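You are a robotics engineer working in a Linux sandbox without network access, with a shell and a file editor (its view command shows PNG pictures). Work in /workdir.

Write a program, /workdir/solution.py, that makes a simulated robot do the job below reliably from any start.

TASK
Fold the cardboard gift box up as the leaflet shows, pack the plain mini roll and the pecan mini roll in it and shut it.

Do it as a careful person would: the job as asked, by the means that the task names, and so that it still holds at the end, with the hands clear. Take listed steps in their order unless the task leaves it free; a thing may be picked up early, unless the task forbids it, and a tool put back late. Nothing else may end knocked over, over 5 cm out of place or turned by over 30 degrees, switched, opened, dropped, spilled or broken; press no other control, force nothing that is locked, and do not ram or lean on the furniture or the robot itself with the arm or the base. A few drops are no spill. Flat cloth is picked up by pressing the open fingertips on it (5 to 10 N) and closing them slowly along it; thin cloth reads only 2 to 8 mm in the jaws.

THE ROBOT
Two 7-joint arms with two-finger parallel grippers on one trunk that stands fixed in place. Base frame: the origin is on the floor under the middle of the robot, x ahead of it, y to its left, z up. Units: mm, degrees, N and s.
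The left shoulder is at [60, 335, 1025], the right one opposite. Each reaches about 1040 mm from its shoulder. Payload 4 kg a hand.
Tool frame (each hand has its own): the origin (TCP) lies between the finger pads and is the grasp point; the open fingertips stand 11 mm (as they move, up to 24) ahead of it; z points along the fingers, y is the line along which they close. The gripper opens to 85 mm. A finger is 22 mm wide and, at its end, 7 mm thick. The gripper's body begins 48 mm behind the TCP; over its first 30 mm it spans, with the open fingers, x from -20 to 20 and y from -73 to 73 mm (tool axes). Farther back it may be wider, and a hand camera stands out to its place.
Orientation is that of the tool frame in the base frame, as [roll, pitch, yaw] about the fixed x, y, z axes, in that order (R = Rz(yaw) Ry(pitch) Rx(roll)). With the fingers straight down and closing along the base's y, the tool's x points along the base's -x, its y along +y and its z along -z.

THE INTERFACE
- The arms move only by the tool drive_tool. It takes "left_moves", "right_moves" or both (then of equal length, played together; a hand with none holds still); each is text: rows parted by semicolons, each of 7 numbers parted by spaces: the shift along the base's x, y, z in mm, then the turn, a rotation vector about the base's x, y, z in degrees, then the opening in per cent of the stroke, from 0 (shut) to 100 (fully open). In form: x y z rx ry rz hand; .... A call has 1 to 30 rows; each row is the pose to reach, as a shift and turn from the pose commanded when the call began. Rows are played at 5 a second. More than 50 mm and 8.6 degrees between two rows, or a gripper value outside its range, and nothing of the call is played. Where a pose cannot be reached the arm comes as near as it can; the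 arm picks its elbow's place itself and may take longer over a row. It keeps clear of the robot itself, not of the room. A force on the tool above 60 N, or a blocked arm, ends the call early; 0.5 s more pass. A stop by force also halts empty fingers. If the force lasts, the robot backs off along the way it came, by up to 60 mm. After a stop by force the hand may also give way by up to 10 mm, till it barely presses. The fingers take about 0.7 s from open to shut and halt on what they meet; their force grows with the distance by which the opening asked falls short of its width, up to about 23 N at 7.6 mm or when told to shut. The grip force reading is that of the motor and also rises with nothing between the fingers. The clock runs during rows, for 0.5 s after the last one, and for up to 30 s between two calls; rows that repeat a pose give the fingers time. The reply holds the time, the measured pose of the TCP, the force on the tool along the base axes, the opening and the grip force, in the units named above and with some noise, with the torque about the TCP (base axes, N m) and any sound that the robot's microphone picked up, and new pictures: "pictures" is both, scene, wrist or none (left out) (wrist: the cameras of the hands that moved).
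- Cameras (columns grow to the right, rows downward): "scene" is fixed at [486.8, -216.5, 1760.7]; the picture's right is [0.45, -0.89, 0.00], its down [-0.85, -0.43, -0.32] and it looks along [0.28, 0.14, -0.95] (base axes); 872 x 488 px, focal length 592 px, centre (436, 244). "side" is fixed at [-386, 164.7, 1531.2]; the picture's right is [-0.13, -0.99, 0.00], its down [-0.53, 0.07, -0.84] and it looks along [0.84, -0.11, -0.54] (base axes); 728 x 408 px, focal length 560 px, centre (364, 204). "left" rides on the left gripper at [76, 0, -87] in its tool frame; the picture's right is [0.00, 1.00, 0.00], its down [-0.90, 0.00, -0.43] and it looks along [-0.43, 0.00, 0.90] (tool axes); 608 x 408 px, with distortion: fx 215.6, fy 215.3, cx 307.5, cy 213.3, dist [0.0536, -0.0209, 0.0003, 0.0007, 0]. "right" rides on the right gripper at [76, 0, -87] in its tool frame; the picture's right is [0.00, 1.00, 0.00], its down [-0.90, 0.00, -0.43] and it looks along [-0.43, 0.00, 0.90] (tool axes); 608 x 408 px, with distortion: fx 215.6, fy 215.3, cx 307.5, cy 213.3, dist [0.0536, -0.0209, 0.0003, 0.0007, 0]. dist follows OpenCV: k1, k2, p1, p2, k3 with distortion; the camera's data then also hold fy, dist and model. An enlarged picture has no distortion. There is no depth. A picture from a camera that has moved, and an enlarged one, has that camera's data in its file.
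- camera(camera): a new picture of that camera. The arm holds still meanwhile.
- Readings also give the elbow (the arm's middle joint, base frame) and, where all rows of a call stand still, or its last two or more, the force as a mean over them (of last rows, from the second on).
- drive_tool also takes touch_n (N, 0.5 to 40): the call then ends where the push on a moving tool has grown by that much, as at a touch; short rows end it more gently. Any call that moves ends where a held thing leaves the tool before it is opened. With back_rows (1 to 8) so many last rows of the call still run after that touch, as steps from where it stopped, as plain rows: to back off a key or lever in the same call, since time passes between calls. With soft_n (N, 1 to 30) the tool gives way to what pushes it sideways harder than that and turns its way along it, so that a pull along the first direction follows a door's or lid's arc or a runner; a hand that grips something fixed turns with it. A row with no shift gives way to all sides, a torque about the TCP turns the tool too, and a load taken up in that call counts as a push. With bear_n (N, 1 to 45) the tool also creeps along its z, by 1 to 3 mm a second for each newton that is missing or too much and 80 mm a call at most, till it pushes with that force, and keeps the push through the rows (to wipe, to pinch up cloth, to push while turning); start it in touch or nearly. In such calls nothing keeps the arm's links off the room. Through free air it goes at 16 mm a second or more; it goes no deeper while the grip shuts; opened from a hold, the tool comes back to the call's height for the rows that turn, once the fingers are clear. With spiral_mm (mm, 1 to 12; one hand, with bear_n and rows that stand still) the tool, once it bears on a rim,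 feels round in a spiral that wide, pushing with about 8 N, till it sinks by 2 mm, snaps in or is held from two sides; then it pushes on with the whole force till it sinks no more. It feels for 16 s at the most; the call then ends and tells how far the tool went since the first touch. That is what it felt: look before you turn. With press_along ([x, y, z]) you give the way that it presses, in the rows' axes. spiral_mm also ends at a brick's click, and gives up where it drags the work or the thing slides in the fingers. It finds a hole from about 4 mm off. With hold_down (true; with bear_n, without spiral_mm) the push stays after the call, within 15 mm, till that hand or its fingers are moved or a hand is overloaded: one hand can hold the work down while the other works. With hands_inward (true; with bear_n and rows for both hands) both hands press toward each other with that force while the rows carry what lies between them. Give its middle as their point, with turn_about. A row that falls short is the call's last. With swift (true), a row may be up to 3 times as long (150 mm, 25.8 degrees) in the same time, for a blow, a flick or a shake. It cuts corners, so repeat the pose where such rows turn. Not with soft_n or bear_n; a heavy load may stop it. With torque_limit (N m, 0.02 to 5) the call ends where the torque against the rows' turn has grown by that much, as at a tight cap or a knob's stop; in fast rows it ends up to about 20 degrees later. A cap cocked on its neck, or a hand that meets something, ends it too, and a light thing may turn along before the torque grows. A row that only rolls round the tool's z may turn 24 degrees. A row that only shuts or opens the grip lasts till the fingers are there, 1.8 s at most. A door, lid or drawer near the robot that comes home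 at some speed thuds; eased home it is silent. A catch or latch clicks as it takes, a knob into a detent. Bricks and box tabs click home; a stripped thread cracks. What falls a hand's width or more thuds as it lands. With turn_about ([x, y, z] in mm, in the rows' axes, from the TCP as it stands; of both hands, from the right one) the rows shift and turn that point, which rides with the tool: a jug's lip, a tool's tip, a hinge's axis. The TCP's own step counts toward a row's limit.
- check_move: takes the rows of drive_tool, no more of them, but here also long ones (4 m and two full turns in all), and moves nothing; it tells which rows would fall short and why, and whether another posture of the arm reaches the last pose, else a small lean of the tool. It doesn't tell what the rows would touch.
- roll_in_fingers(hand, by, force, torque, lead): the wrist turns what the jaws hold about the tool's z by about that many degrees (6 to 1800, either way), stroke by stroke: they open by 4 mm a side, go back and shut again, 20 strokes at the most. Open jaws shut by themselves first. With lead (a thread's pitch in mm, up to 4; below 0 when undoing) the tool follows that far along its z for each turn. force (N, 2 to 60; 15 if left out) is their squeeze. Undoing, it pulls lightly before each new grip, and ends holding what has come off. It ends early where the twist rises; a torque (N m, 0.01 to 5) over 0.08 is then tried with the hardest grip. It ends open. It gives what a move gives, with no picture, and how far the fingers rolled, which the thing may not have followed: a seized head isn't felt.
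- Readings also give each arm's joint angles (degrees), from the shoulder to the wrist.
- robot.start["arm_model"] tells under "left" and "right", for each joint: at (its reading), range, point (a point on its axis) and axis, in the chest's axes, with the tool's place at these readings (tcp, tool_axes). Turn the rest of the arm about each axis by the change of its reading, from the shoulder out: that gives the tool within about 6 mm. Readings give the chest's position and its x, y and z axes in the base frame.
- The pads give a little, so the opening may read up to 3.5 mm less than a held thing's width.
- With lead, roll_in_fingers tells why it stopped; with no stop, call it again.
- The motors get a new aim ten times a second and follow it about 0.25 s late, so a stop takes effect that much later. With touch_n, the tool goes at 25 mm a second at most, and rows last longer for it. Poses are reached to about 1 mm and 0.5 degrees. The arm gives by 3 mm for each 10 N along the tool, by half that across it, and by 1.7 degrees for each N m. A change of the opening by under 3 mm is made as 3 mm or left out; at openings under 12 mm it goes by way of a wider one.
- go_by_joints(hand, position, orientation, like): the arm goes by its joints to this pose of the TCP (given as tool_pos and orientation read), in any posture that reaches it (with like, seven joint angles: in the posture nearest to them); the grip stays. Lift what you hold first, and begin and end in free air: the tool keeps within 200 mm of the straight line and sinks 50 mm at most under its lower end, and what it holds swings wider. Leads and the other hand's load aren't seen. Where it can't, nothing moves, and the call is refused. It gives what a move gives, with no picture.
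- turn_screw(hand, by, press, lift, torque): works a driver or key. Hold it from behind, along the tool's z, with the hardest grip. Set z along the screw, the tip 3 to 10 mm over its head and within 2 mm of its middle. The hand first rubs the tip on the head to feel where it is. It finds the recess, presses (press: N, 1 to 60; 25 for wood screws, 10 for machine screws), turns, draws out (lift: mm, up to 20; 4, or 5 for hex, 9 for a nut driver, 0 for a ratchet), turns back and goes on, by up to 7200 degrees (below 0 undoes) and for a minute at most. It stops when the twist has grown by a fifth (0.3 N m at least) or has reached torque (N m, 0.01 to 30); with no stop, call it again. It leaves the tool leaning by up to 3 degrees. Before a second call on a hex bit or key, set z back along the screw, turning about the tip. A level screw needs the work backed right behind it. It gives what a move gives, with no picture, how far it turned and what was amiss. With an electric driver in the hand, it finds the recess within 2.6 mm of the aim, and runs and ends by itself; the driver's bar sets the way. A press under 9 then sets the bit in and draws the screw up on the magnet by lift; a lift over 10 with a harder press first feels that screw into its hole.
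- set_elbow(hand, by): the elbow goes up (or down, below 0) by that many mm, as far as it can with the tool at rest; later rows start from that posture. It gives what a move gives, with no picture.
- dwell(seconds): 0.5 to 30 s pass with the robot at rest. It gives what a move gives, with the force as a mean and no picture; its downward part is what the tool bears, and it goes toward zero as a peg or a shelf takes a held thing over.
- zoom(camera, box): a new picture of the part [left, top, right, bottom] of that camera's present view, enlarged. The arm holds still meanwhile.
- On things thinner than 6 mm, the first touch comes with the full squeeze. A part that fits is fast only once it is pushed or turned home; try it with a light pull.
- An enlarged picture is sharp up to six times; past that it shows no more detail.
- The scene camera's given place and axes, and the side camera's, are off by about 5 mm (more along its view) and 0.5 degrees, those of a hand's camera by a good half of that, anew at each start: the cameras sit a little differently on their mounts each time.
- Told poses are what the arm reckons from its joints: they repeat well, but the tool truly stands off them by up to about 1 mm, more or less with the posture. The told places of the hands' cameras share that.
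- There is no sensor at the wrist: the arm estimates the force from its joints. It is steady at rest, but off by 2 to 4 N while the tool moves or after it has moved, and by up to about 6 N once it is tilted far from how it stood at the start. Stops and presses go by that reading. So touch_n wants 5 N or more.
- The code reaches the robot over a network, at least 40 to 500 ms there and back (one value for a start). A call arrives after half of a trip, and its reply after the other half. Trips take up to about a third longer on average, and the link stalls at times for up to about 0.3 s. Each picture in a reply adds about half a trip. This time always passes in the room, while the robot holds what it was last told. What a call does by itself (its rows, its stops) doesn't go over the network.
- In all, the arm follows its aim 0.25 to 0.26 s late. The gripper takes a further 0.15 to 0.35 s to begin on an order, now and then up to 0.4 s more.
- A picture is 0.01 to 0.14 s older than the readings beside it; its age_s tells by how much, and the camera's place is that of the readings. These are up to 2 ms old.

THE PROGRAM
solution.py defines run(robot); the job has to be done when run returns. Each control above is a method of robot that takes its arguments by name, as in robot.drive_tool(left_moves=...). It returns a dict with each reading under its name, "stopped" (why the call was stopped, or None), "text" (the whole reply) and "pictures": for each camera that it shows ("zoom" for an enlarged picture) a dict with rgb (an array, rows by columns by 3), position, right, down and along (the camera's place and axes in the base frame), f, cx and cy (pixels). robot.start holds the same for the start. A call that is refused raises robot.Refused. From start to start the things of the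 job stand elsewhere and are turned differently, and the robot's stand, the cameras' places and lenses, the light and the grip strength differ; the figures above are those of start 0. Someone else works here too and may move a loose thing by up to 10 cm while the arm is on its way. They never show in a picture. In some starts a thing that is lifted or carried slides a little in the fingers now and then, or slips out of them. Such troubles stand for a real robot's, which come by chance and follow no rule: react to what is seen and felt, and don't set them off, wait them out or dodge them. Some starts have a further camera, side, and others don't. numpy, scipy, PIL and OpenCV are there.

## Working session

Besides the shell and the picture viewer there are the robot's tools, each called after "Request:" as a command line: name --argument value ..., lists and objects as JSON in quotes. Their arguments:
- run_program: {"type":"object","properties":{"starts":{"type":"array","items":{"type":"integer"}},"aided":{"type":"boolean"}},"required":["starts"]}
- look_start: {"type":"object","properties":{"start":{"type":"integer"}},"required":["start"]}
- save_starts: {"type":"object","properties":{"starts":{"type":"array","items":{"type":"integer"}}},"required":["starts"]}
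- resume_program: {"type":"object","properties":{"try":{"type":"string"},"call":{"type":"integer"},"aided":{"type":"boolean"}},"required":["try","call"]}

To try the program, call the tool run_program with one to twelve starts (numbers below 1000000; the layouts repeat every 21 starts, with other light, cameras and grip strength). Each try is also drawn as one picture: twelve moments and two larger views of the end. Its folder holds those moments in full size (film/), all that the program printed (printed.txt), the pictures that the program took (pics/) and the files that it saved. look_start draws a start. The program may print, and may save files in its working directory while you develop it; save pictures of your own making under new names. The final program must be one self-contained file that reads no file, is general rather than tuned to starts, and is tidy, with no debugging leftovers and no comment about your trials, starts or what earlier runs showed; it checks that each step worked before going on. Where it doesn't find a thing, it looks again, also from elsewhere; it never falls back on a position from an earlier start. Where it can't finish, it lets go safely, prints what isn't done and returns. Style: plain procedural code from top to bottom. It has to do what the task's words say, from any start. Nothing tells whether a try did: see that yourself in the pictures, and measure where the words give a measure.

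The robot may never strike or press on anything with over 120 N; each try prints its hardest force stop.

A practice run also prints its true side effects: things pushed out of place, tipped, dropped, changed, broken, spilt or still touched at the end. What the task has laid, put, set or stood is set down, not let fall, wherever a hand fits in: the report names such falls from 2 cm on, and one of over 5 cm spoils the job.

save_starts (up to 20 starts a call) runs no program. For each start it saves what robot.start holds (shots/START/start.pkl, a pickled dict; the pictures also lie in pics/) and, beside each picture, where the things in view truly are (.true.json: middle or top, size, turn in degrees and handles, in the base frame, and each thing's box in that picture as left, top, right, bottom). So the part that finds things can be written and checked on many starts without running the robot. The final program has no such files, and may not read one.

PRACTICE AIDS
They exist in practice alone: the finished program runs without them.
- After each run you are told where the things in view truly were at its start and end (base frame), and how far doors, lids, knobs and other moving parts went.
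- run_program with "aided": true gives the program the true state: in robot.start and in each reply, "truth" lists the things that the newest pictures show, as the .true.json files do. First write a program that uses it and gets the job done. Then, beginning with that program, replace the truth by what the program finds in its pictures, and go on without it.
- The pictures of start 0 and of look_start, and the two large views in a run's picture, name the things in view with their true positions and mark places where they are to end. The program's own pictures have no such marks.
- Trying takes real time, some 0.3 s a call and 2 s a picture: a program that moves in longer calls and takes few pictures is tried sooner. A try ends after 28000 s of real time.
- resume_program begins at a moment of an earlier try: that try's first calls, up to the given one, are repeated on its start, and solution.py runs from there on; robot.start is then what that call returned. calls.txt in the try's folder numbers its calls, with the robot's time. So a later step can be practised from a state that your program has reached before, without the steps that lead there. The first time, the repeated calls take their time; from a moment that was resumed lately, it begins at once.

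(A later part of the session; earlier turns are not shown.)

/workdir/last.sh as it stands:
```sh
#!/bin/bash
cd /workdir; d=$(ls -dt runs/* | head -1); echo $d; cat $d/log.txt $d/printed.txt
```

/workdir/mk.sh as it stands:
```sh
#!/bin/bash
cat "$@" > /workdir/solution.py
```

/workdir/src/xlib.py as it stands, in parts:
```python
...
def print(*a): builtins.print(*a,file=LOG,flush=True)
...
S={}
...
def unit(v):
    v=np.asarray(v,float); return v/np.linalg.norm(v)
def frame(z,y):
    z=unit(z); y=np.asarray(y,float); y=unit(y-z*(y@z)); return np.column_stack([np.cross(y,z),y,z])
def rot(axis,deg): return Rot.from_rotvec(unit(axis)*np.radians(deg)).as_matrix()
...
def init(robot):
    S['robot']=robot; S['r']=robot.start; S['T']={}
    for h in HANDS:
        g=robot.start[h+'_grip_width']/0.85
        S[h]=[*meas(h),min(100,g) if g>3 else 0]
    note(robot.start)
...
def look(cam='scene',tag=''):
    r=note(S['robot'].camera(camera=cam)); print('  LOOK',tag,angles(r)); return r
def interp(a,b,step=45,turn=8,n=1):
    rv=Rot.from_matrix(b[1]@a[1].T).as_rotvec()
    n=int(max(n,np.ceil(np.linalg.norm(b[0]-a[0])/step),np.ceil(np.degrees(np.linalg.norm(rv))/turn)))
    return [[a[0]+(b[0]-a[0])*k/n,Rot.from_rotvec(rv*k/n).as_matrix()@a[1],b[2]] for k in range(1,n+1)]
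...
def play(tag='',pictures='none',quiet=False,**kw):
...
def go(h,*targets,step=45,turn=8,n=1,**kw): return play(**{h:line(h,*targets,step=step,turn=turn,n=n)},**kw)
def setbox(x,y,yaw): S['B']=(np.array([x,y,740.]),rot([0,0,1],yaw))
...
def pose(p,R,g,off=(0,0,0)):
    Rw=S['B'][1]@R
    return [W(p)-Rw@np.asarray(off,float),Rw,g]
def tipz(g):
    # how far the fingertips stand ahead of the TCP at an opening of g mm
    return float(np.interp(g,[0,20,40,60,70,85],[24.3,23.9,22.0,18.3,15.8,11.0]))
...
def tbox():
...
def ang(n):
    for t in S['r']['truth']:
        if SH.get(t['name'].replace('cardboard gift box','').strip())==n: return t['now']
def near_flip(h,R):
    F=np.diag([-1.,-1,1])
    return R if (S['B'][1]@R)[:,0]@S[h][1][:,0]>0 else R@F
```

View /workdir/start0/pics/000_scene.png

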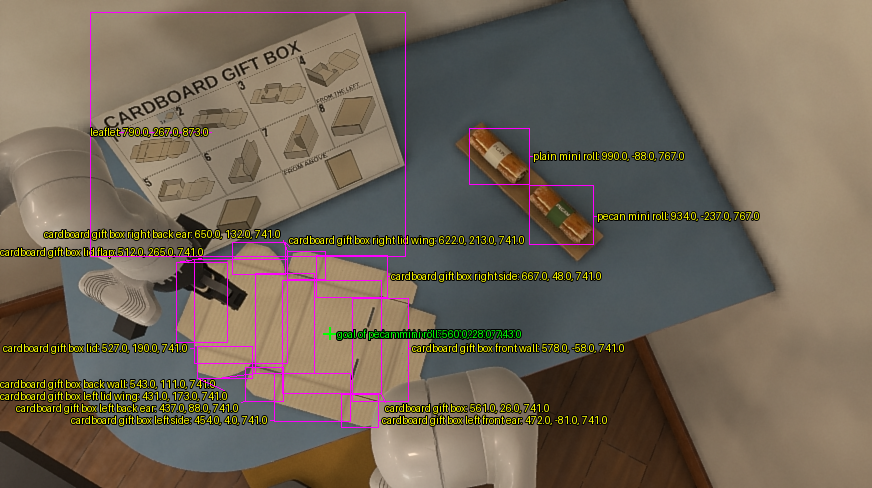

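View /workdir/my/map.png

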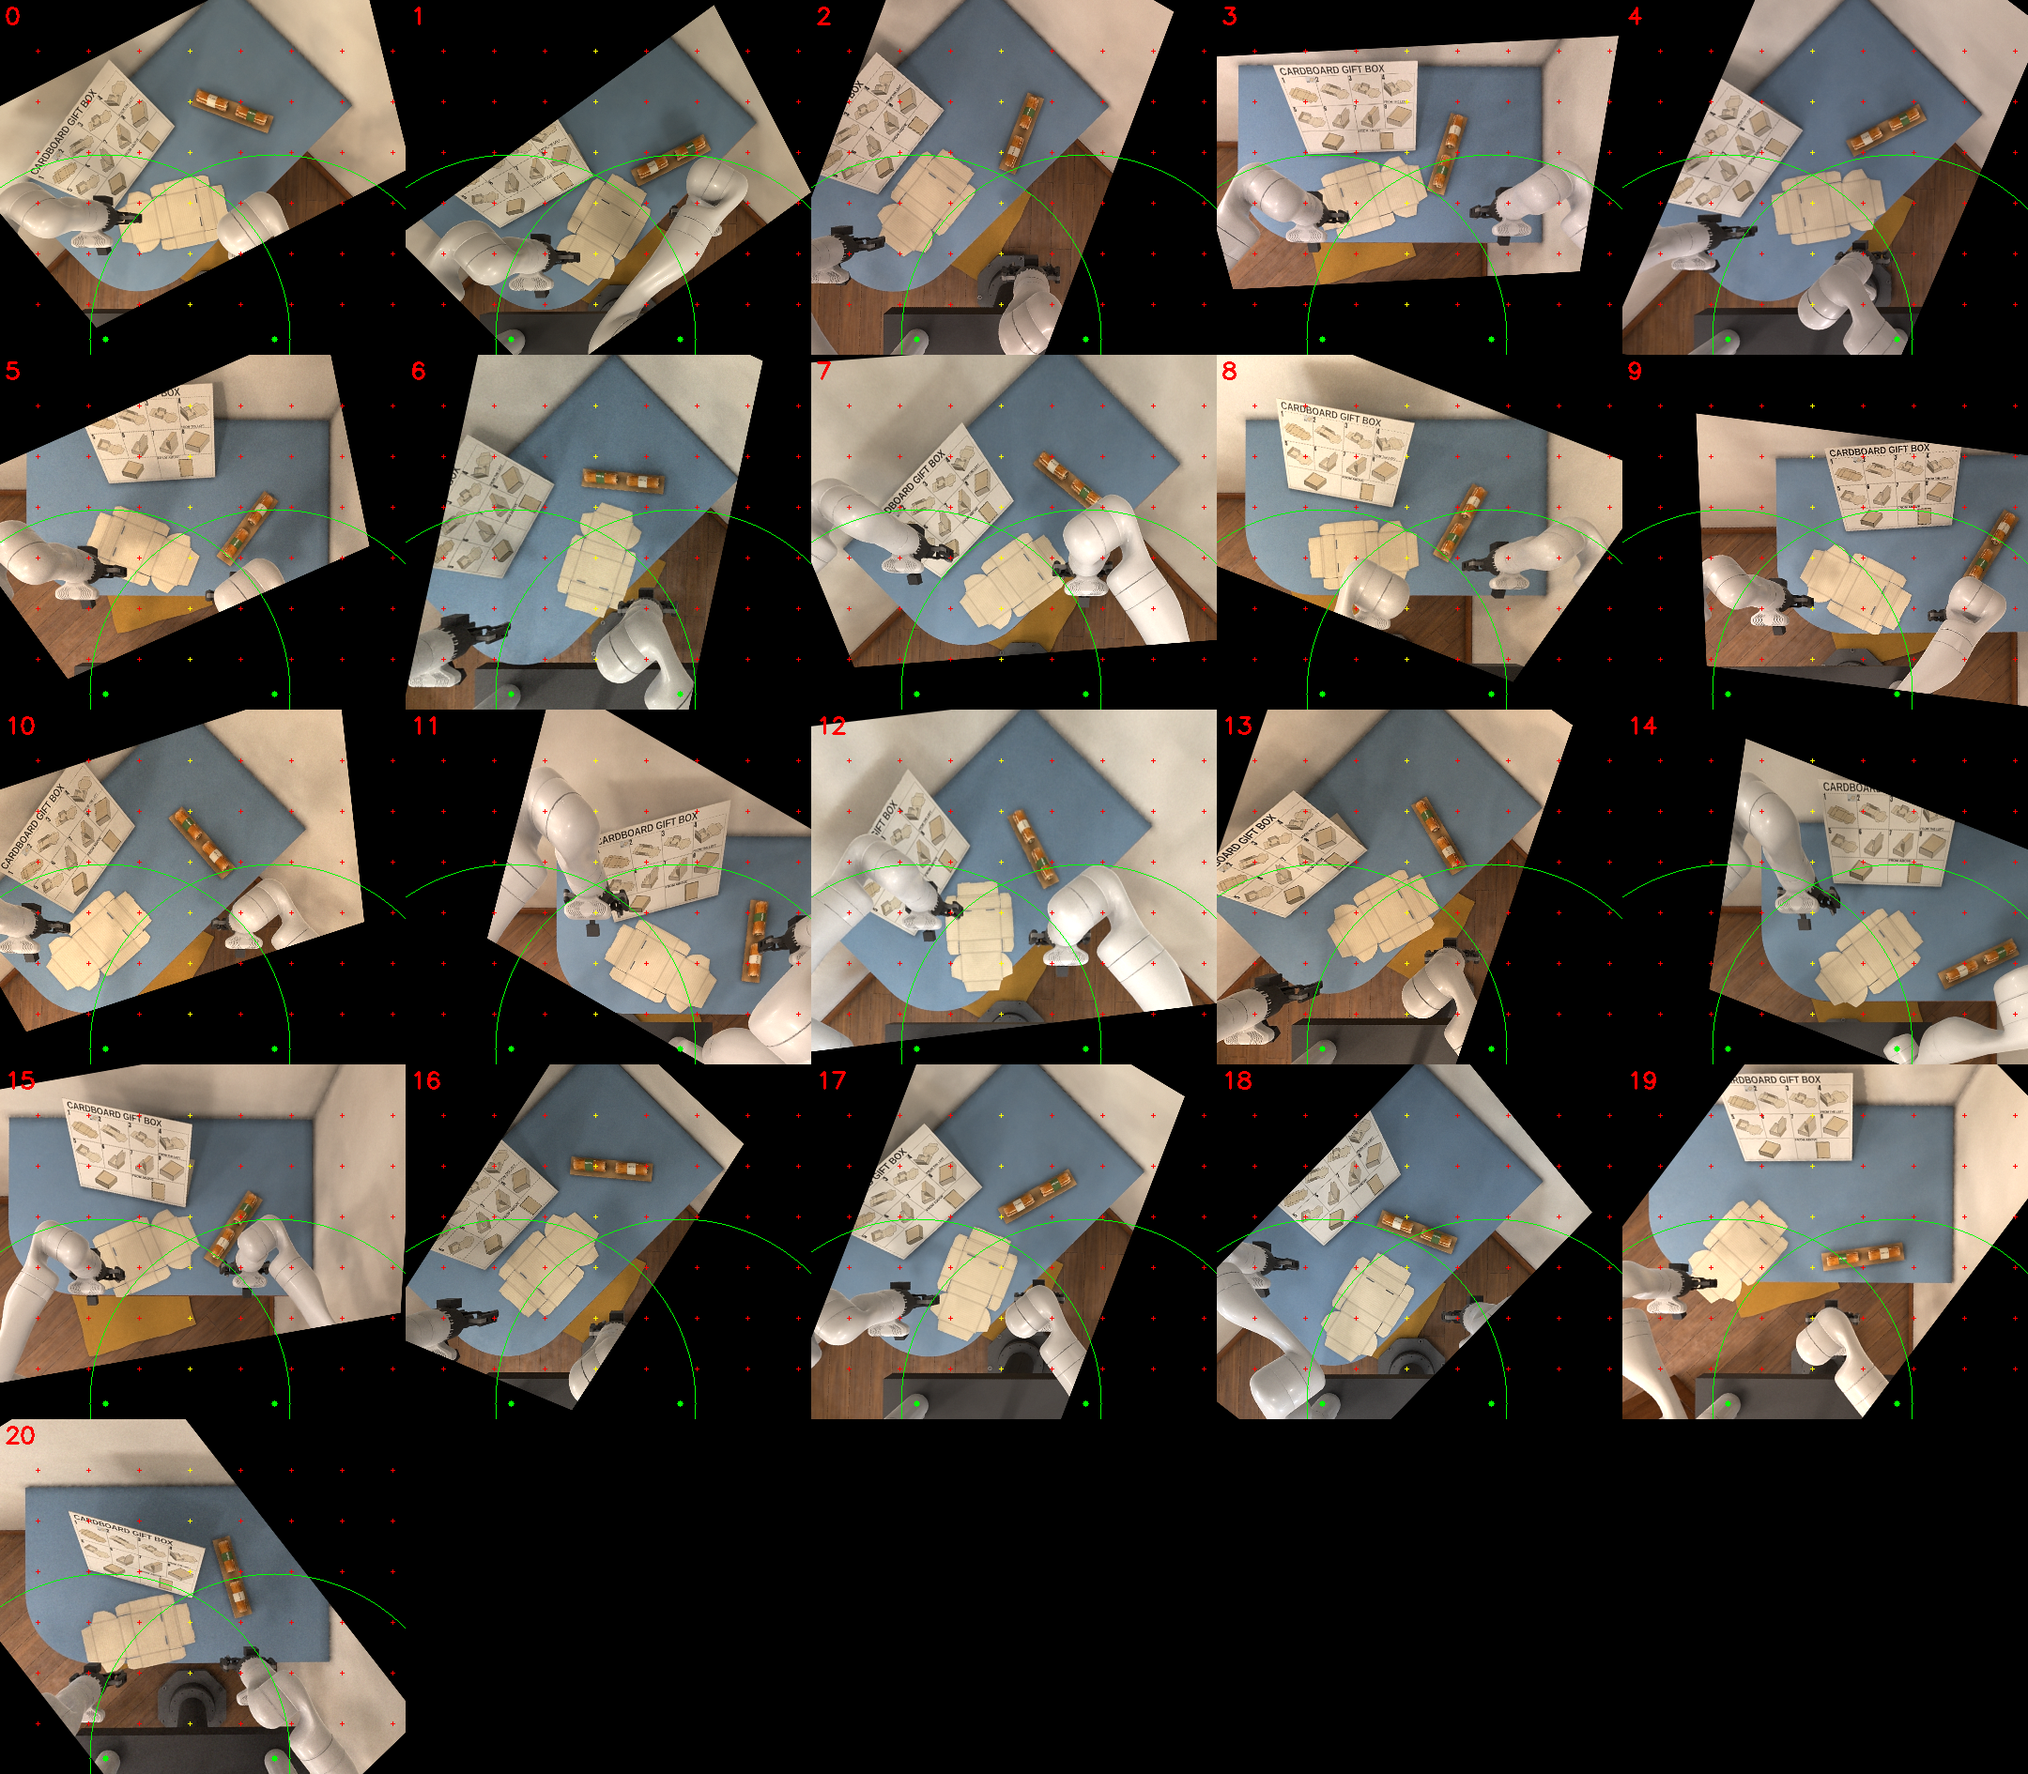

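```bash
cd /workdir && ls my pics runs runs/* | head -120; cat shots/0/pics/*scene*.true.json | head -c 5000
```

```text
my:
all0.png
all1.png
all2.png
geo.pkl
geo.py
leaf.png
map.png
map.py
rect.png
rect.py
t.png

pics:

runs:
003_start3
004_start16
005_start16
006_start3
007_start0
008_start16
009_start16
010_start0
011_start0
012_start0
013_start0

runs/003_start3:
calls.txt
film
film.png
pics
printed.txt
solution.py

runs/004_start16:
calls.txt
film
film.png
pics
printed.txt
solution.py

runs/005_start16:
calls.txt
film
film.png
log.txt
pics
printed.txt
solution.py

runs/006_start3:
a.png
b.png
c.png
calls.txt
film
film.png
log.txt
pics
printed.txt
solution.py

runs/007_start0:
a.png
b.png
c.png
calls.txt
film
film.png
log.txt
pics
printed.txt
solution.py

runs/008_start16:
calls.txt
film
film.png
log.txt
printed.txt
solution.py

runs/009_start16:
calls.txt
film
film.png
log.txt
printed.txt
solution.py

runs/010_start0:
calls.txt
film
film.png
log.txt
pics
printed.txt
solution.py

runs/011_start0:
calls.txt
film
film.png
log.txt
pics
printed.txt
solution.py

runs/012_start0:
calls.txt
film
film.png
log.txt
pics
printed.txt
solution.py

{"time_s": 0.0, "things": [{"name": "cardboard gift box", "centre": [561.0, 26.0, 741.0], "size": [168.0, 123.0, 3.0], "yaw": 12.0, "tilt": 0, "foot_top_z": [740.0, 743.0], "box": [282, 280, 381, 393]}, {"name": "plain mini roll", "centre": [990.0, -88.0, 767.0], "size": [125.0, 42.0, 38.0], "yaw": -110.0, "tilt": 0, "foot_top_z": [748.0, 786.0], "box": [469, 128, 529, 184]}, {"name": "cardboard gift box inside", "top": [560.0, 28.0, 743.0], "size": [141.0, 86.0], "yaw": 12.0}, {"name": "pecan mini roll", "centre": [934.0, -237.0, 767.0], "size": [125.0, 42.0, 38.0], "yaw": -110.0, "tilt": 0, "foot_top_z": [748.0, 786.0], "box": [529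, 185, 593, 244]}, {"name": "cardboard gift box lid", "centre": [527.0, 190.0, 741.0], "moves": "turns", "axis": [0.98, 0.2, 0.0], "pivot": [538.0, 135.0, 741.0], "now": -0.0, "shut_open": [90.0, 0.0], "box": [194, 259, 287, 363]}, {"name": "cardboard gift box back wall", "centre": [543.0, 111.0, 741.0], "moves": "turns", "axis": [0.98, 0.2, 0.0], "pivot": [548.0, 87.0, 741.0], "now": -0.0, "shut_open": [90.0, 0.0], "box": [255, 273, 314, 373]}, {"name": "cardboard gift box left lid wing", "centre": [431.0, 173.0, 741.0], "handles": [[414.0, 182.0, 741.0]], "moves": "turns", "axis": [-0.2, 0.98, 0.0], "pivot": [449.0, 174.0, 741.0], "now": 0.0, "shut_open": [90.0, 0.0], "box": [197, 346, 252, 378]}, {"name": "cardboard gift box left back ear", "centre": [437.0, 88.0, 741.0], "handles": [[443.0, 111.0, 741.0]], "moves": "turns", "axis": [0.98, 0.2, 0.0], "pivot": [442.0, 61.0, 741.0], "now": 0.0, "shut_open": [90.0, 0.0], "box": [245, 367, 283, 401]}, {"name": "cardboard gift box lid flap", "centre": [512.0, 265.0, 741.0], "handles": [[509.0, 278.0, 741.0]], "moves": "turns", "axis": [0.98, 0.2, 0.0], "pivot": [516.0, 245.0, 741.0], "now": 0.0, "shut_open": [90.0, 0.0], "box": [176, 262, 227, 342]}, {"name": "cardboard gift box right lid wing", "centre": [622.0, 213.0, 741.0], "handles": [[634.0, 227.0, 741.0]], "moves": "turns", "axis": [0.2, -0.98, 0.0], "pivot": [605.0, 206.0, 741.0], "now": 0.0, "shut_open": [90.0, 0.0], "box": [232, 242, 285, 274]}, {"name": "cardboard gift box right back ear", "centre": [650.0, 132.0, 741.0], "handles": [[641.0, 152.0, 741.0]], "moves": "turns", "axis": [0.98, 0.2, 0.0], "pivot": [656.0, 105.0, 741.0], "now": 0.0, "shut_open": [90.0, 0.0], "box": [287, 251, 325, 279]}, {"name": "cardboard gift box left side", "centre": [454.0, 4.0,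 741.0], "moves": "turns", "axis": [-0.2, 0.98, 0.0], "pivot": [479.0, 9.0, 741.0], "now": 0.0, "shut_open": [90.0, 0.0], "box": [274, 373, 350, 421]}, {"name": "cardboard gift box right side", "centre": [667.0, 48.0, 741.0], "moves": "turns", "axis": [0.2, -0.98, 0.0], "pivot": [643.0, 43.0, 741.0], "now": 0.0, "shut_open": [90.0, 0.0], "box": [316, 255, 387, 297]}, {"name": "cardboard gift box front wall", "centre": [578.0, -58.0, 741.0], "moves": "turns", "axis": [-0.98, -0.2, 0.0], "pivot": [573.0, -34.0, 741.0], "now": -0.0, "shut_open": [90.0, 0.0], "box": [352, 298, 408, 401]}, {"name": "leaflet", "centre": [790.0, 267.0, 873.0], "size": [420.0, 193.0, 265.0], "yaw": -37.0, "tilt": 0, "foot_top_z": [740.0, 1005.0], "box": [90, 12, 405, 256]}, {"name": "cardboard gift box left front ear", "centre": [472.0, -81.0, 741.0], "handles": [[486.0, -102.0, 741.0]], "moves": "turns", "axis": [-0.98, -0.2, 0.0], "pivot": [466.0, -53.0, 741.0], "now": -0.0, "shut_open": [90.0, 0.0], "box": [341, 394, 378, 427]}]}
```

View /workdir/my/leaf.png

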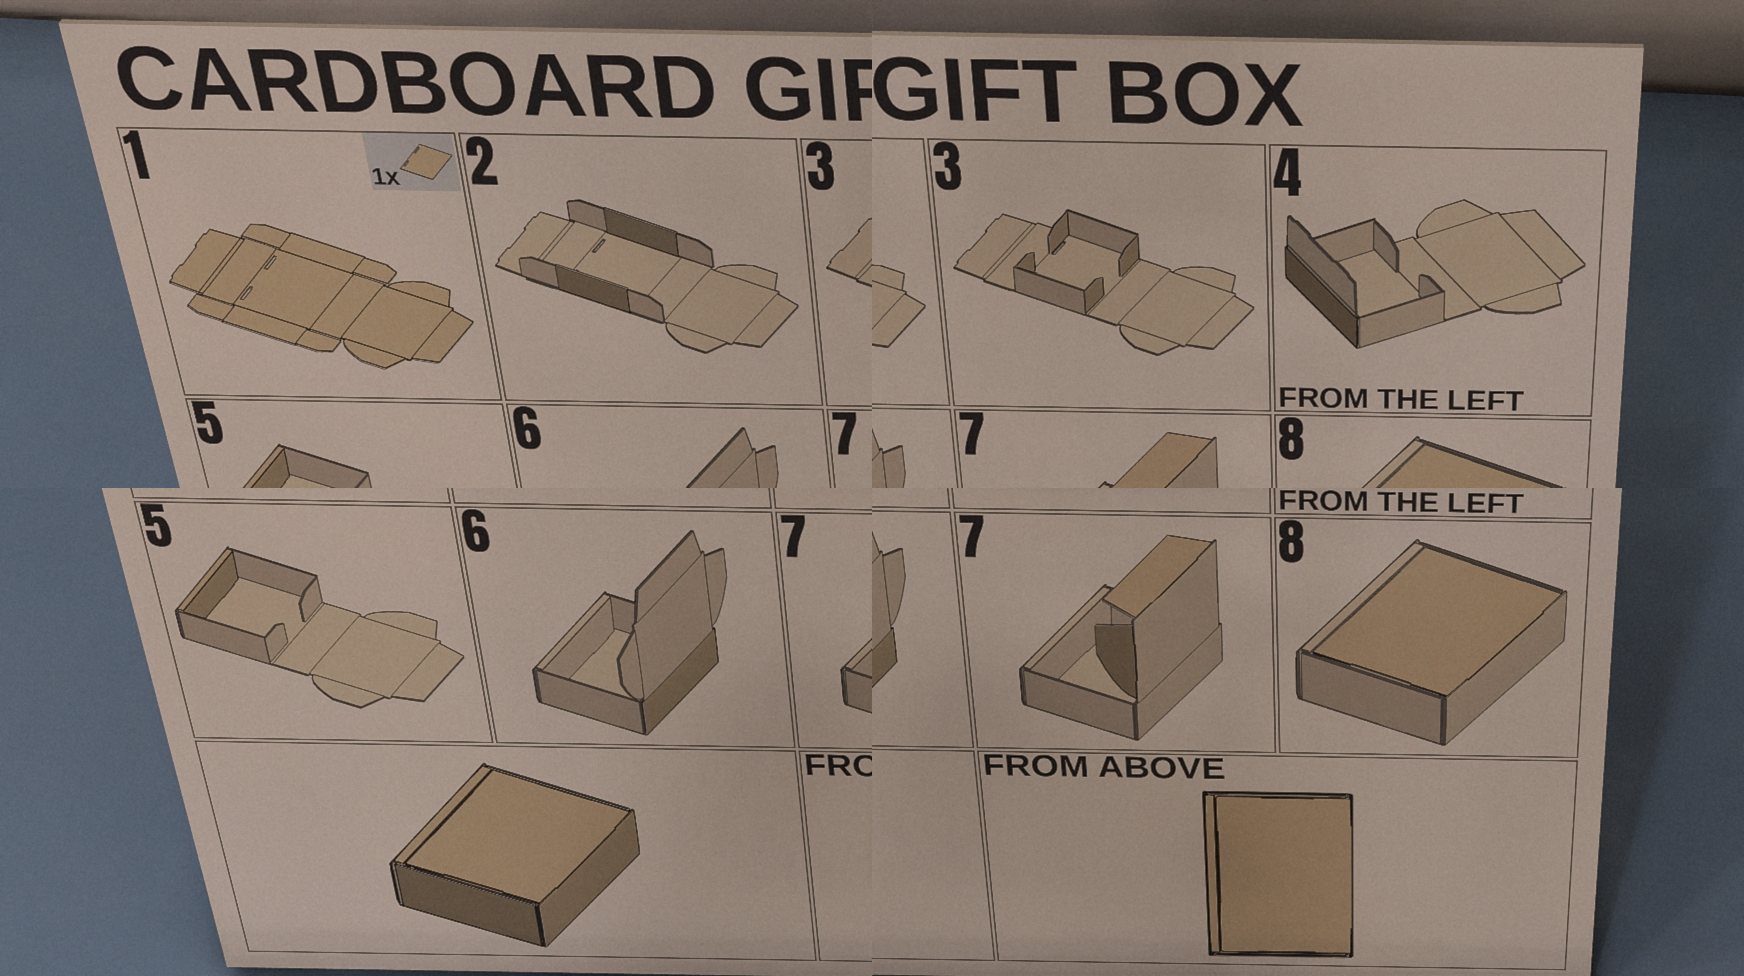

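View /workdir/my/rect.png

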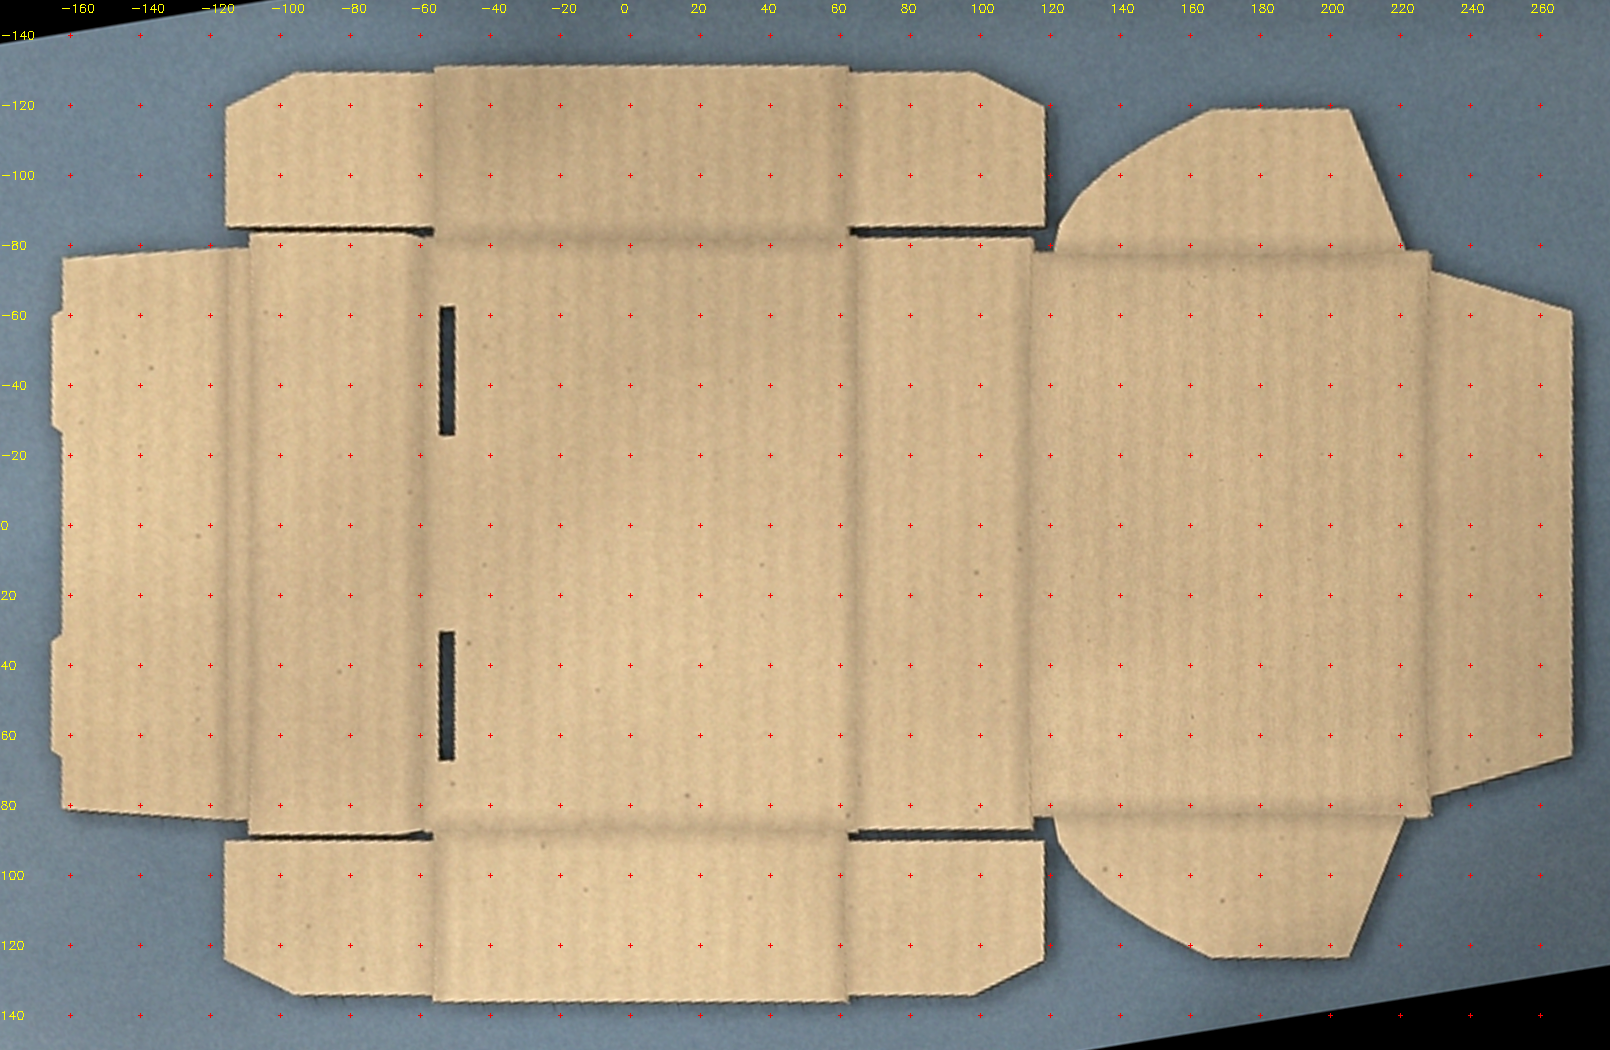

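```bash
cd /workdir && cat > src/e8.py <<'EOF'
def hold(h,u,v,leandir,lean,F=20,z=3):
    d=unit([*leandir,0]); zax=-(d*np.sin(np.radians(lean))+np.array([0,0,np.cos(np.radians(lean))]))
    R=frame(zax,np.cross([0,0,1],d))
    if R[2,0]<0: R=R@np.diag([-1.,-1,1])
    print('hold R',Rot.from_matrix(S['B'][1]@R).as_euler('xyz',degrees=True))
    off=(-11*(lean>5),0,24.3)
    go(h,pose([u,v,90],R,0,off),tag='above')
    go(h,pose([u,v,z+6],R,0,off),quiet=True)
    go(h,pose([u,v,z-F/2.3],R,0,off),step=3,tag='hold')
def corner(th,sq):
    t=np.radians(th)
    if th<90: return np.array([49.3*np.cos(t)+1.5*np.sin(t)-sq, max(1.5+49.3*np.sin(t)-1.5*np.cos(t)-np.interp(th,[0,30],[1,6]),-9)])
    return np.array([43*np.cos(t)+1.5*np.sin(t)-sq,1.5+43*np.sin(t)-1.5*np.cos(t)])
def run(robot):
    init(robot)
    x,y,a=tbox(); setbox(x,y,a)
    hold('left',0,40,[0.3,1],30)
    look('scene')
    h='right'
    R=near_flip(h,frame([0,0,-1],[1,0,0]))
    v=-40
    def P(c,half=6.5): return pose([-(84+c[0]+half),v,c[1]],R,0,(0,0,24.3))
    go(h,P([56,60]),quiet=True)
    go(h,P([56,5]),quiet=True)
    go(h,P([56,-2]),n=3,tag='table')
    go(h,P([49.3-5,-2]),n=5,tag='edge')
    for th in (3,6,10,15,20,30):
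        go(h,P(corner(th,np.interp(th,[0,15,40],[5,4,1]))),n=2,tag='th%d'%th)
    last=30
    for peak in (60,90,110,125,140,155):
        play(**{h:[P(corner(t,np.interp(t,[0,15,40],[5,4,1]))) for t in np.arange(last,peak+1,5)]},tag='peak%d'%peak)
        last=max(25,peak-65)
        play(**{h:[P(corner(t,-3)) for t in np.arange(peak,last-1,-5)]},tag='back%d'%last)
EOF
./mk.sh src/xlib.py src/e8.py
```

```text
(no output)
```

Request:
run_program --starts '[0]' --aided true

```text
start 0: the program ran to its end; ended at 59 s after 26 calls; force stops 0; side effects: gift box is still touched; picture: runs/014_start0/film.png
truly, at the start (base frame, mm): cardboard gift box middle [561.0, 26.0, 741.0], turned 12.0 degrees; plain mini roll middle [990.0, -88.0, 767.0], turned -110.0 degrees; cardboard gift box inside top [560.0, 28.0, 743.0], turned 12.0 degrees; pecan mini roll middle [934.0, -237.0, 767.0], turned -110.0 degrees; cardboard gift box lid middle [527.0, 190.0, 741.0], turned to -0.0 degrees (shut 90.0, open 0.0); cardboard gift box back wall middle [543.0, 111.0, 741.0], turned to -0.0 degrees (shut 90.0, open 0.0); cardboard gift box left lid wing middle [431.0, 173.0, 741.0], turned to 0.0 degrees (shut 90.0, open 0.0); cardboard gift box left back ear middle [437.0, 88.0, 741.0], turned to 0.0 degrees (shut 90.0, open 0.0); cardboard gift box lid flap middle [512.0, 265.0, 741.0], turned to 0.0 degrees (shut 90.0, open 0.0); cardboard gift box right lid wing middle [622.0, 213.0, 741.0], turned to 0.0 degrees (shut 90.0, open 0.0); cardboard gift box right back ear middle [650.0, 132.0, 741.0], turned to 0.0 degrees (shut 90.0, open 0.0); cardboard gift box left side middle [454.0, 4.0, 741.0], turned to 0.0 degrees (shut 90.0, open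 0.0); cardboard gift box right side middle [667.0, 48.0, 741.0], turned to 0.0 degrees (shut 90.0, open 0.0); cardboard gift box front wall middle [578.0, -58.0, 741.0], turned to -0.0 degrees (shut 90.0, open 0.0); leaflet middle [790.0, 267.0, 873.0], turned -37.0 degrees; cardboard gift box left front ear middle [472.0, -81.0, 741.0], turned to -0.0 degrees (shut 90.0, open 0.0)
truly, at the end (base frame, mm): cardboard gift box middle [563.0, 26.0, 741.0], turned 12.0 degrees; plain mini roll middle [990.0, -88.0, 767.0], turned -110.0 degrees; cardboard gift box inside top [562.0, 27.0, 743.0], turned 12.0 degrees; pecan mini roll middle [934.0, -237.0, 767.0], turned -110.0 degrees; cardboard gift box back wall middle [545.0, 110.0, 741.0], turned to 0.1 degrees (shut 90.0, open 0.0); cardboard gift box left side middle [457.0, 3.0, 742.0], turned to 0.7 degrees (shut 90.0, open 0.0); cardboard gift box left front ear middle [475.0, -82.0, 742.0], turned to -0.0 degrees (shut 90.0, open 0.0); cardboard gift box right back ear middle [651.0, 132.0, 742.0], turned to 0.1 degrees (shut 90.0, open 0.0); cardboard gift box right side middle [669.0, 48.0, 742.0], turned to 0.1 degrees (shut 90.0, open 0.0); cardboard gift box left back ear middle [439.0, 87.0, 742.0], turned to 0.1 degrees (shut 90.0, open 0.0); cardboard gift box lid middle [528.0, 189.0, 742.0], turned to -0.1 degrees (shut 90.0, open 0.0); cardboard gift box front wall middle [581.0, -59.0, 742.0], turned to -0.0 degrees (shut 90.0, open 0.0); cardboard gift box wall top middle [586.0, -86.0, 742.0], turned to -0.0 degrees (shut 90.0, open 0.0); cardboard gift box inner wall middle [592.0, -113.0, 742.0], turned to -0.0 degrees (shut 90.0, open 0.0); cardboard gift box right lid wing middle [623.0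, 212.0, 742.0], turned to -0.0 degrees (shut 90.0, open 0.0); cardboard gift box left lid wing middle [432.0, 172.0, 742.0], turned to 0.0 degrees (shut 90.0, open 0.0)
truly, parts that move: cardboard gift box lid turns from 90 (shut) to 0 (open) degrees: -0 at the start, -0.1 to -0 on the way, -0.1 at the end; cardboard gift box back wall turns from 90 (shut) to 0 (open) degrees: -0 at the start, -0 to 0.1 on the way, 0.1 at the end; cardboard gift box left lid wing turns from 90 (shut) to 0 (open) degrees: 0 at the start, 0 to 0 on the way, 0 at the end; cardboard gift box left back ear turns from 90 (shut) to 0 (open) degrees: 0 at the start, 0 to 0.1 on the way, 0.1 at the end; cardboard gift box lid flap turns from 90 (shut) to 0 (open) degrees: 0 at the start, 0 to 0 on the way, 0 at the end; cardboard gift box right lid wing turns from 90 (shut) to 0 (open) degrees: 0 at the start, 0 to 0 on the way, -0 at the end; cardboard gift box right back ear turns from 90 (shut) to 0 (open) degrees: 0 at the start, 0 to 0.1 on the way, 0.1 at the end; cardboard gift box left side turns from 90 (shut) to 0 (open) degrees: 0 at the start, 0 to 3.1 on the way, 0.7 at the end
```

```bash
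cd /workdir && ./last.sh
```

```text
runs/014_start0
hold R [-180.  -30.  -95.]
above t=3.0 | l tcp[  1.   43.2 116.6] err[0.1 0.7 0.1] F[-1.4  0.4  3.5] w0.0 gf16.0   box(561 26 741 y12 t0)
hold t=5.6 | l tcp[ 0.9 42.2 29.1] err[ 0.2 -0.3  8.3] F[-3.5  4.5 17.6] w0.0 gf12.9   box(561 26 741 y12 t0)
  LOOK  box(561 26 741 y12 t0)
table t=10.5 | r tcp[-147.1  -40.    23.9] err[-0.6 -0.1  1.6] F[ 0.3 -0.2  5.2] w0.0 gf18.4   box(561 26 741 y12 t0)
edge t=12.1 | r tcp[-137.9  -39.8   24. ] err[-3.1 -0.5  1.7] F[-6.5 -0.2  7.3] w0.0 gf18.5   box(561 26 741 y12 t0)
th3 t=13.1 | r tcp[-136.4  -40.5   24.1] err[-1.3 -0.7 -1.3] F[-3.1 -0.7  1.2] w0.0 gf18.6   box(562 26 741 y12 t0)
th6 t=14.1 | r tcp[-136.6  -40.6   26.7] err[-1.3 -0.9 -0.8] F[-2.9 -0.6 -0.7] w0.0 gf18.6   box(563 26 741 y12 t0) LS=3
th10 t=15.1 | r tcp[-134.9  -40.5   30.2] err[ 0.2 -0.4 -0. ] F[ 0.6 -0.6  0.1] w0.0 gf18.9   box(563 26 741 y12 t0) LS=1
th15 t=16.1 | r tcp[-134.5  -40.    33.8] err[-0.  -0.   0.2] F[ 0.7 -0.4  0. ] w0.0 gf19.1   box(563 26 741 y12 t0) LS=1
th20 t=17.1 | r tcp[-134.2  -39.9   37.7] err[-0.3  0.   0.8] F[ 0.4 -0.6  0. ] w0.0 gf17.8   box(563 26 741 y12 t0) LS=1
th30 t=18.2 | r tcp[-132.4  -39.9   44.1] err[-0.7  0.   0.9] F[ 1.4 -0.5  0.9] w0.0 gf18.6   box(563 26 741 y12 t0) LS=1
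peak60 t=20.2 | r tcp[-115.5  -40.7   62.3] err[ 0.1 -0.7  0.6] F[-0.6  0.2  0.6] w0.0 gf18.6   box(563 26 741 y12 t0) LS=1
back25 t=22.4 | r tcp[-139.1  -39.7   39.8] err[-0.4  0.2 -0.3] F[ 0.5 -1.   2.1] w0.0 gf18.7   box(563 26 741 y12 t0) LS=1
peak90 t=25.8 | r tcp[-91.7 -39.7  68.3] err[-0.7  0.1 -0.5] F[-1.  -0.5  2.3] w0.0 gf19.0   box(563 26 741 y12 t0) LS=1
back25 t=29.2 | r tcp[-139.4  -40.    39.8] err[-0.6 -0.2 -0.3] F[ 1.2 -1.   2.8] w0.0 gf18.4   box(563 26 741 y12 t0) LS=1
peak110 t=33.4 | r tcp[-76.3 -40.   67. ] err[-0.1 -0.1  0.3] F[-1.2 -0.4  0.5] w0.0 gf18.4   box(563 26 741 y12 t0) LS=1
back45 t=36.8 | r tcp[-129.2  -40.1   53.6] err[ 0.2 -0.1  0. ] F[ 1.  -1.2  1.6] w0.0 gf18.6   box(563 26 741 y12 t0) LS=1
peak125 t=40.8 | r tcp[-66.2 -40.3  62.1] err[-0.1 -0.3  0.2] F[-1.1  0.   1.3] w0.0 gf18.1   box(563 26 741 y12 t0) LS=1
back60 t=44.2 | r tcp[-119.5  -39.9   62.5] err[-0.   0.1  0.8] F[2.5 0.5 1. ] w0.0 gf18.9   box(563 26 741 y12 t0) LS=1
peak140 t=48.2 | r tcp[-57.1 -40.1  54.7] err[ 0.4 -0.   0.1] F[-0.8 -0.6  1.7] w0.0 gf18.9   box(563 26 741 y12 t0) LS=1
back75 t=51.6 | r tcp[-108.4  -39.8   67.6] err[-0.7  0.   0.6] F[ 1.3 -0.8  0.1] w0.0 gf18.8   box(563 26 741 y12 t0) LS=1
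peak155 t=55.6 | r tcp[-51.5 -40.1  45.6] err[-0.3 -0.1  0.3] F[0.3 0.3 2.1] w0.0 gf18.6   box(563 26 741 y12 t0) LS=1
back90 t=59.0 | r tcp[-94.9 -40.1  69.5] err[ 0.1 -0.   0.7] F[ 1.6 -0.2  0.7] w0.0 gf18.6   box(563 26 741 y12 t0) LS=1
```

```bash
cd /workdir && sed -i 's/hold(.left.,0,40,\[0.3,1\],30)/hold("left",0,40,[0.3,1],30,F=30)/; s/49.3-5,-2/49.3-11,-1/; s/\[0,15,40\],\[5,4,1\]/[0,15,30,45],[11,10,5,1]/g' src/e8.py && ./mk.sh src/xlib.py src/e8.py
```

```text
(no output)
```

Request:
run_program --starts '[0]' --aided true

```text
start 0: the program ran to its end; ended at 60 s after 26 calls; force stops 0; side effects: gift box is still touched; picture: runs/015_start0/film.png
truly, at the start (base frame, mm): cardboard gift box middle [561.0, 26.0, 741.0], turned 12.0 degrees; plain mini roll middle [990.0, -88.0, 767.0], turned -110.0 degrees; cardboard gift box inside top [560.0, 28.0, 743.0], turned 12.0 degrees; pecan mini roll middle [934.0, -237.0, 767.0], turned -110.0 degrees; cardboard gift box lid middle [527.0, 190.0, 741.0], turned to -0.0 degrees (shut 90.0, open 0.0); cardboard gift box back wall middle [543.0, 111.0, 741.0], turned to -0.0 degrees (shut 90.0, open 0.0); cardboard gift box left lid wing middle [431.0, 173.0, 741.0], turned to 0.0 degrees (shut 90.0, open 0.0); cardboard gift box left back ear middle [437.0, 88.0, 741.0], turned to 0.0 degrees (shut 90.0, open 0.0); cardboard gift box lid flap middle [512.0, 265.0, 741.0], turned to 0.0 degrees (shut 90.0, open 0.0); cardboard gift box right lid wing middle [622.0, 213.0, 741.0], turned to 0.0 degrees (shut 90.0, open 0.0); cardboard gift box right back ear middle [650.0, 132.0, 741.0], turned to 0.0 degrees (shut 90.0, open 0.0); cardboard gift box left side middle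 [454.0, 4.0, 741.0], turned to 0.0 degrees (shut 90.0, open 0.0); cardboard gift box right side middle [667.0, 48.0, 741.0], turned to 0.0 degrees (shut 90.0, open 0.0); cardboard gift box front wall middle [578.0, -58.0, 741.0], turned to -0.0 degrees (shut 90.0, open 0.0); leaflet middle [790.0, 267.0, 873.0], turned -37.0 degrees; cardboard gift box left front ear middle [472.0, -81.0, 741.0], turned to -0.0 degrees (shut 90.0, open 0.0)
truly, at the end (base frame, mm): cardboard gift box middle [565.0, 26.0, 741.0], turned 12.0 degrees; plain mini roll middle [990.0, -88.0, 767.0], turned -110.0 degrees; cardboard gift box inside top [565.0, 28.0, 743.0], turned 12.0 degrees; pecan mini roll middle [934.0, -237.0, 767.0], turned -110.0 degrees; cardboard gift box back wall middle [546.0, 110.0, 741.0], turned to 0.2 degrees (shut 90.0, open 0.0); cardboard gift box left side middle [459.0, 2.0, 742.0], turned to 0.1 degrees (shut 90.0, open 0.0); cardboard gift box left front ear middle [478.0, -83.0, 742.0], turned to 0.0 degrees (shut 90.0, open 0.0); cardboard gift box right side middle [671.0, 49.0, 742.0], turned to 0.1 degrees (shut 90.0, open 0.0); cardboard gift box right back ear middle [653.0, 133.0, 742.0], turned to 0.1 degrees (shut 90.0, open 0.0); cardboard gift box left back ear middle [441.0, 86.0, 742.0], turned to 0.1 degrees (shut 90.0, open 0.0); cardboard gift box lid middle [529.0, 189.0, 742.0], turned to -0.2 degrees (shut 90.0, open 0.0); cardboard gift box front wall middle [584.0, -58.0, 742.0], turned to 0.1 degrees (shut 90.0, open 0.0); cardboard gift box wall top middle [590.0, -86.0, 742.0], turned to 0.0 degrees (shut 90.0, open 0.0); cardboard gift box inner wall middle [596.0, -112.0, 742.0], turned to 0.0 degrees (shut 90.0, open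 0.0); cardboard gift box right lid wing middle [624.0, 213.0, 742.0], turned to -0.0 degrees (shut 90.0, open 0.0); cardboard gift box left lid wing middle [433.0, 171.0, 742.0], turned to -0.0 degrees (shut 90.0, open 0.0)
truly, parts that move: cardboard gift box lid turns from 90 (shut) to 0 (open) degrees: -0 at the start, -0.2 to -0 on the way, -0.2 at the end; cardboard gift box back wall turns from 90 (shut) to 0 (open) degrees: -0 at the start, -0 to 0.2 on the way, 0.2 at the end; cardboard gift box left lid wing turns from 90 (shut) to 0 (open) degrees: 0 at the start, 0 to 0 on the way, -0 at the end; cardboard gift box left back ear turns from 90 (shut) to 0 (open) degrees: 0 at the start, 0 to 0.1 on the way, 0.1 at the end; cardboard gift box lid flap turns from 90 (shut) to 0 (open) degrees: 0 at the start, 0 to 0 on the way, 0 at the end; cardboard gift box right lid wing turns from 90 (shut) to 0 (open) degrees: 0 at the start, 0 to 0 on the way, -0 at the end; cardboard gift box right back ear turns from 90 (shut) to 0 (open) degrees: 0 at the start, 0 to 0.1 on the way, 0.1 at the end; cardboard gift box left side turns from 90 (shut) to 0 (open) degrees: 0 at the start, 0 to 8.7 on the way, 0.1 at the end
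```

```bash
cd /workdir && ./last.sh
```

```text
runs/015_start0
hold R [-180.  -30.  -95.]
above t=3.0 | l tcp[  1.   43.2 116.6] err[0.1 0.7 0.1] F[-1.4  0.4  3.5] w0.0 gf16.0   box(561 26 741 y12 t0)
hold t=6.0 | l tcp[ 0.8 42.  29. ] err[ 0.2 -0.5 12.5] F[-5.5  5.6 25.8] w0.0 gf12.9   box(561 26 741 y12 t0)
  LOOK  box(561 26 741 y12 t0)
table t=10.9 | r tcp[-147.2  -40.1   23.9] err[-0.7 -0.2  1.6] F[-1.6 -0.5  5.8] w0.0 gf18.4   box(561 26 741 y12 t0)
edge t=12.5 | r tcp[-133.9  -40.6   24.2] err[-4.9 -1.6  0.9] F[-9.9 -2.1  5.1] w0.0 gf18.9   box(564 26 741 y12 t0)
th3 t=13.5 | r tcp[-133.6  -40.7   24.2] err[-4.4 -1.7 -1.2] F[-8.2 -1.8  1.4] w0.0 gf18.3   box(564 26 741 y12 t0)
th6 t=14.6 | r tcp[-133.3  -41.3   25.1] err[-3.9 -2.1 -2.4] F[-7.  -2.8 -0.2] w0.0 gf19.1   box(565 26 741 y12 t0) LS=1
th10 t=15.6 | r tcp[-132.8  -41.3   28.4] err[-3.5 -2.1 -1.8] F[-5.7 -1.8 -0.7] w0.0 gf18.5   box(565 26 741 y12 t0) LS=5
th15 t=16.5 | r tcp[-132.3  -41.2   31.3] err[-3.5 -2.  -2.3] F[-5.8 -1.  -1.3] w0.0 gf19.1   box(565 26 741 y12 t0) LS=9
th20 t=17.7 | r tcp[-128.9  -40.7   36.3] err[ 0.2 -0.7 -0.6] F[-0.4 -0.2  0. ] w0.0 gf18.5   box(565 26 741 y12 t0)
th30 t=18.7 | r tcp[-129.3  -39.4   43.9] err[-0.4  0.5  0.7] F[ 0.1 -0.9  0. ] w0.0 gf18.5   box(565 26 741 y12 t0)
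peak60 t=20.7 | r tcp[-115.9  -40.5   61.9] err[-0.4 -0.6  0.2] F[ 0.1 -0.8 -0.1] w0.0 gf18.4   box(565 26 741 y12 t0)
back25 t=22.9 | r tcp[-139.6  -40.2   39.9] err[-0.7 -0.4 -0.2] F[1.  0.3 1.7] w0.0 gf19.0   box(565 26 741 y12 t0)
peak90 t=26.3 | r tcp[-91.  -40.7  69.2] err[ 0.1 -0.7  0.4] F[-1.3  0.4  0.2] w0.0 gf18.2   box(565 26 741 y12 t0)
back25 t=29.7 | r tcp[-139.1  -39.6   40. ] err[-0.4  0.3 -0.1] F[ 0.7 -0.6  1.8] w0.0 gf18.4   box(565 26 741 y12 t0)
peak110 t=33.9 | r tcp[-76.6 -40.2  66.6] err[-0.4 -0.3 -0.1] F[-0.2  0.6  1.5] w0.0 gf18.9   box(565 26 741 y12 t0)
back45 t=37.3 | r tcp[-129.5  -40.1   53.5] err[-0.1 -0.1 -0.1] F[1.8 0.3 0.7] w0.0 gf18.5   box(565 26 741 y12 t0)
peak125 t=41.3 | r tcp[-66.1 -39.7  62.1] err[-0.1  0.3  0.2] F[-0.3 -0.1  1.3] w0.0 gf18.6   box(565 26 741 y12 t0)
back60 t=44.7 | r tcp[-119.5  -39.6   61.8] err[-0.1  0.4  0.1] F[ 1.9 -0.7  1.2] w0.0 gf19.1   box(565 26 741 y12 t0)
peak140 t=48.7 | r tcp[-58.1 -40.2  54.9] err[-0.5 -0.3  0.3] F[0.4 0.  2.2] w0.0 gf18.1   box(565 26 741 y12 t0)
back75 t=52.1 | r tcp[-107.6  -40.    67.6] err[0.1 0.  0.6] F[ 0.7 -1.9  1.2] w0.0 gf18.3   box(565 26 741 y12 t0)
peak155 t=56.1 | r tcp[-51.5 -39.7  45.5] err[-0.4  0.3  0.2] F[0.5 0.5 1.1] w0.0 gf18.7   box(565 26 741 y12 t0)
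back90 t=59.5 | r tcp[-95.2 -39.8  69.6] err[-0.2  0.2  0.8] F[ 1.8 -0.6  0.5] w0.0 gf18.4   box(565 26 741 y12 t0)
```

```bash
cd /workdir && python3 - <<'EOF'
s=open('src/e8.py').read()
i=s.index("    h='right'")
s=s[:i]+'''    h='right'
    R=rot([0,-1,0],3)@near_flip(h,frame([0,0,-1],[1,0,0])); sg=np.sign(R[0,1])
    v=-40; w=80
    def P(c): return pose([-(84+c[0]),v,c[1]],R,w/0.85,(0,-sg*w/2,tipz(w)))
    go(h,P([54,60]),quiet=True)
    go(h,P([54,5]),quiet=True)
    go(h,P([54,-2]),n=3,tag='table')
    go(h,P([49.3-9,-1.5]),n=5,tag='edge')
    sq=lambda t: np.interp(t,[0,15,30,45],[9,9,6,1])
    def C(t,s):
        c=corner(t,s)
        if t<30: c[1]+=np.interp(t,[0,5,30],[0,1,3])
        return c
    play(**{h:[P(C(t,sq(t))) for t in (4,8,12,16)]},tag='th16')
    play(**{h:[P(C(t,sq(t))) for t in (20,25,30)]},tag='th30')
    last=30
    for peak in (60,90,110,125,140,155):
        play(**{h:[P(C(t,sq(t))) for t in np.arange(last,peak+1,5)]},tag='peak%d'%peak)
        if ang('LS')<20: break
        last=max(25,peak-65)
        play(**{h:[P(corner(t,-3)) for t in np.arange(peak,last-1,-5)]},tag='back%d'%last)
'''
open('src/e8.py','w').write(s)
EOF
./mk.sh src/xlib.py src/e8.py
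```

```text
(no output)
```

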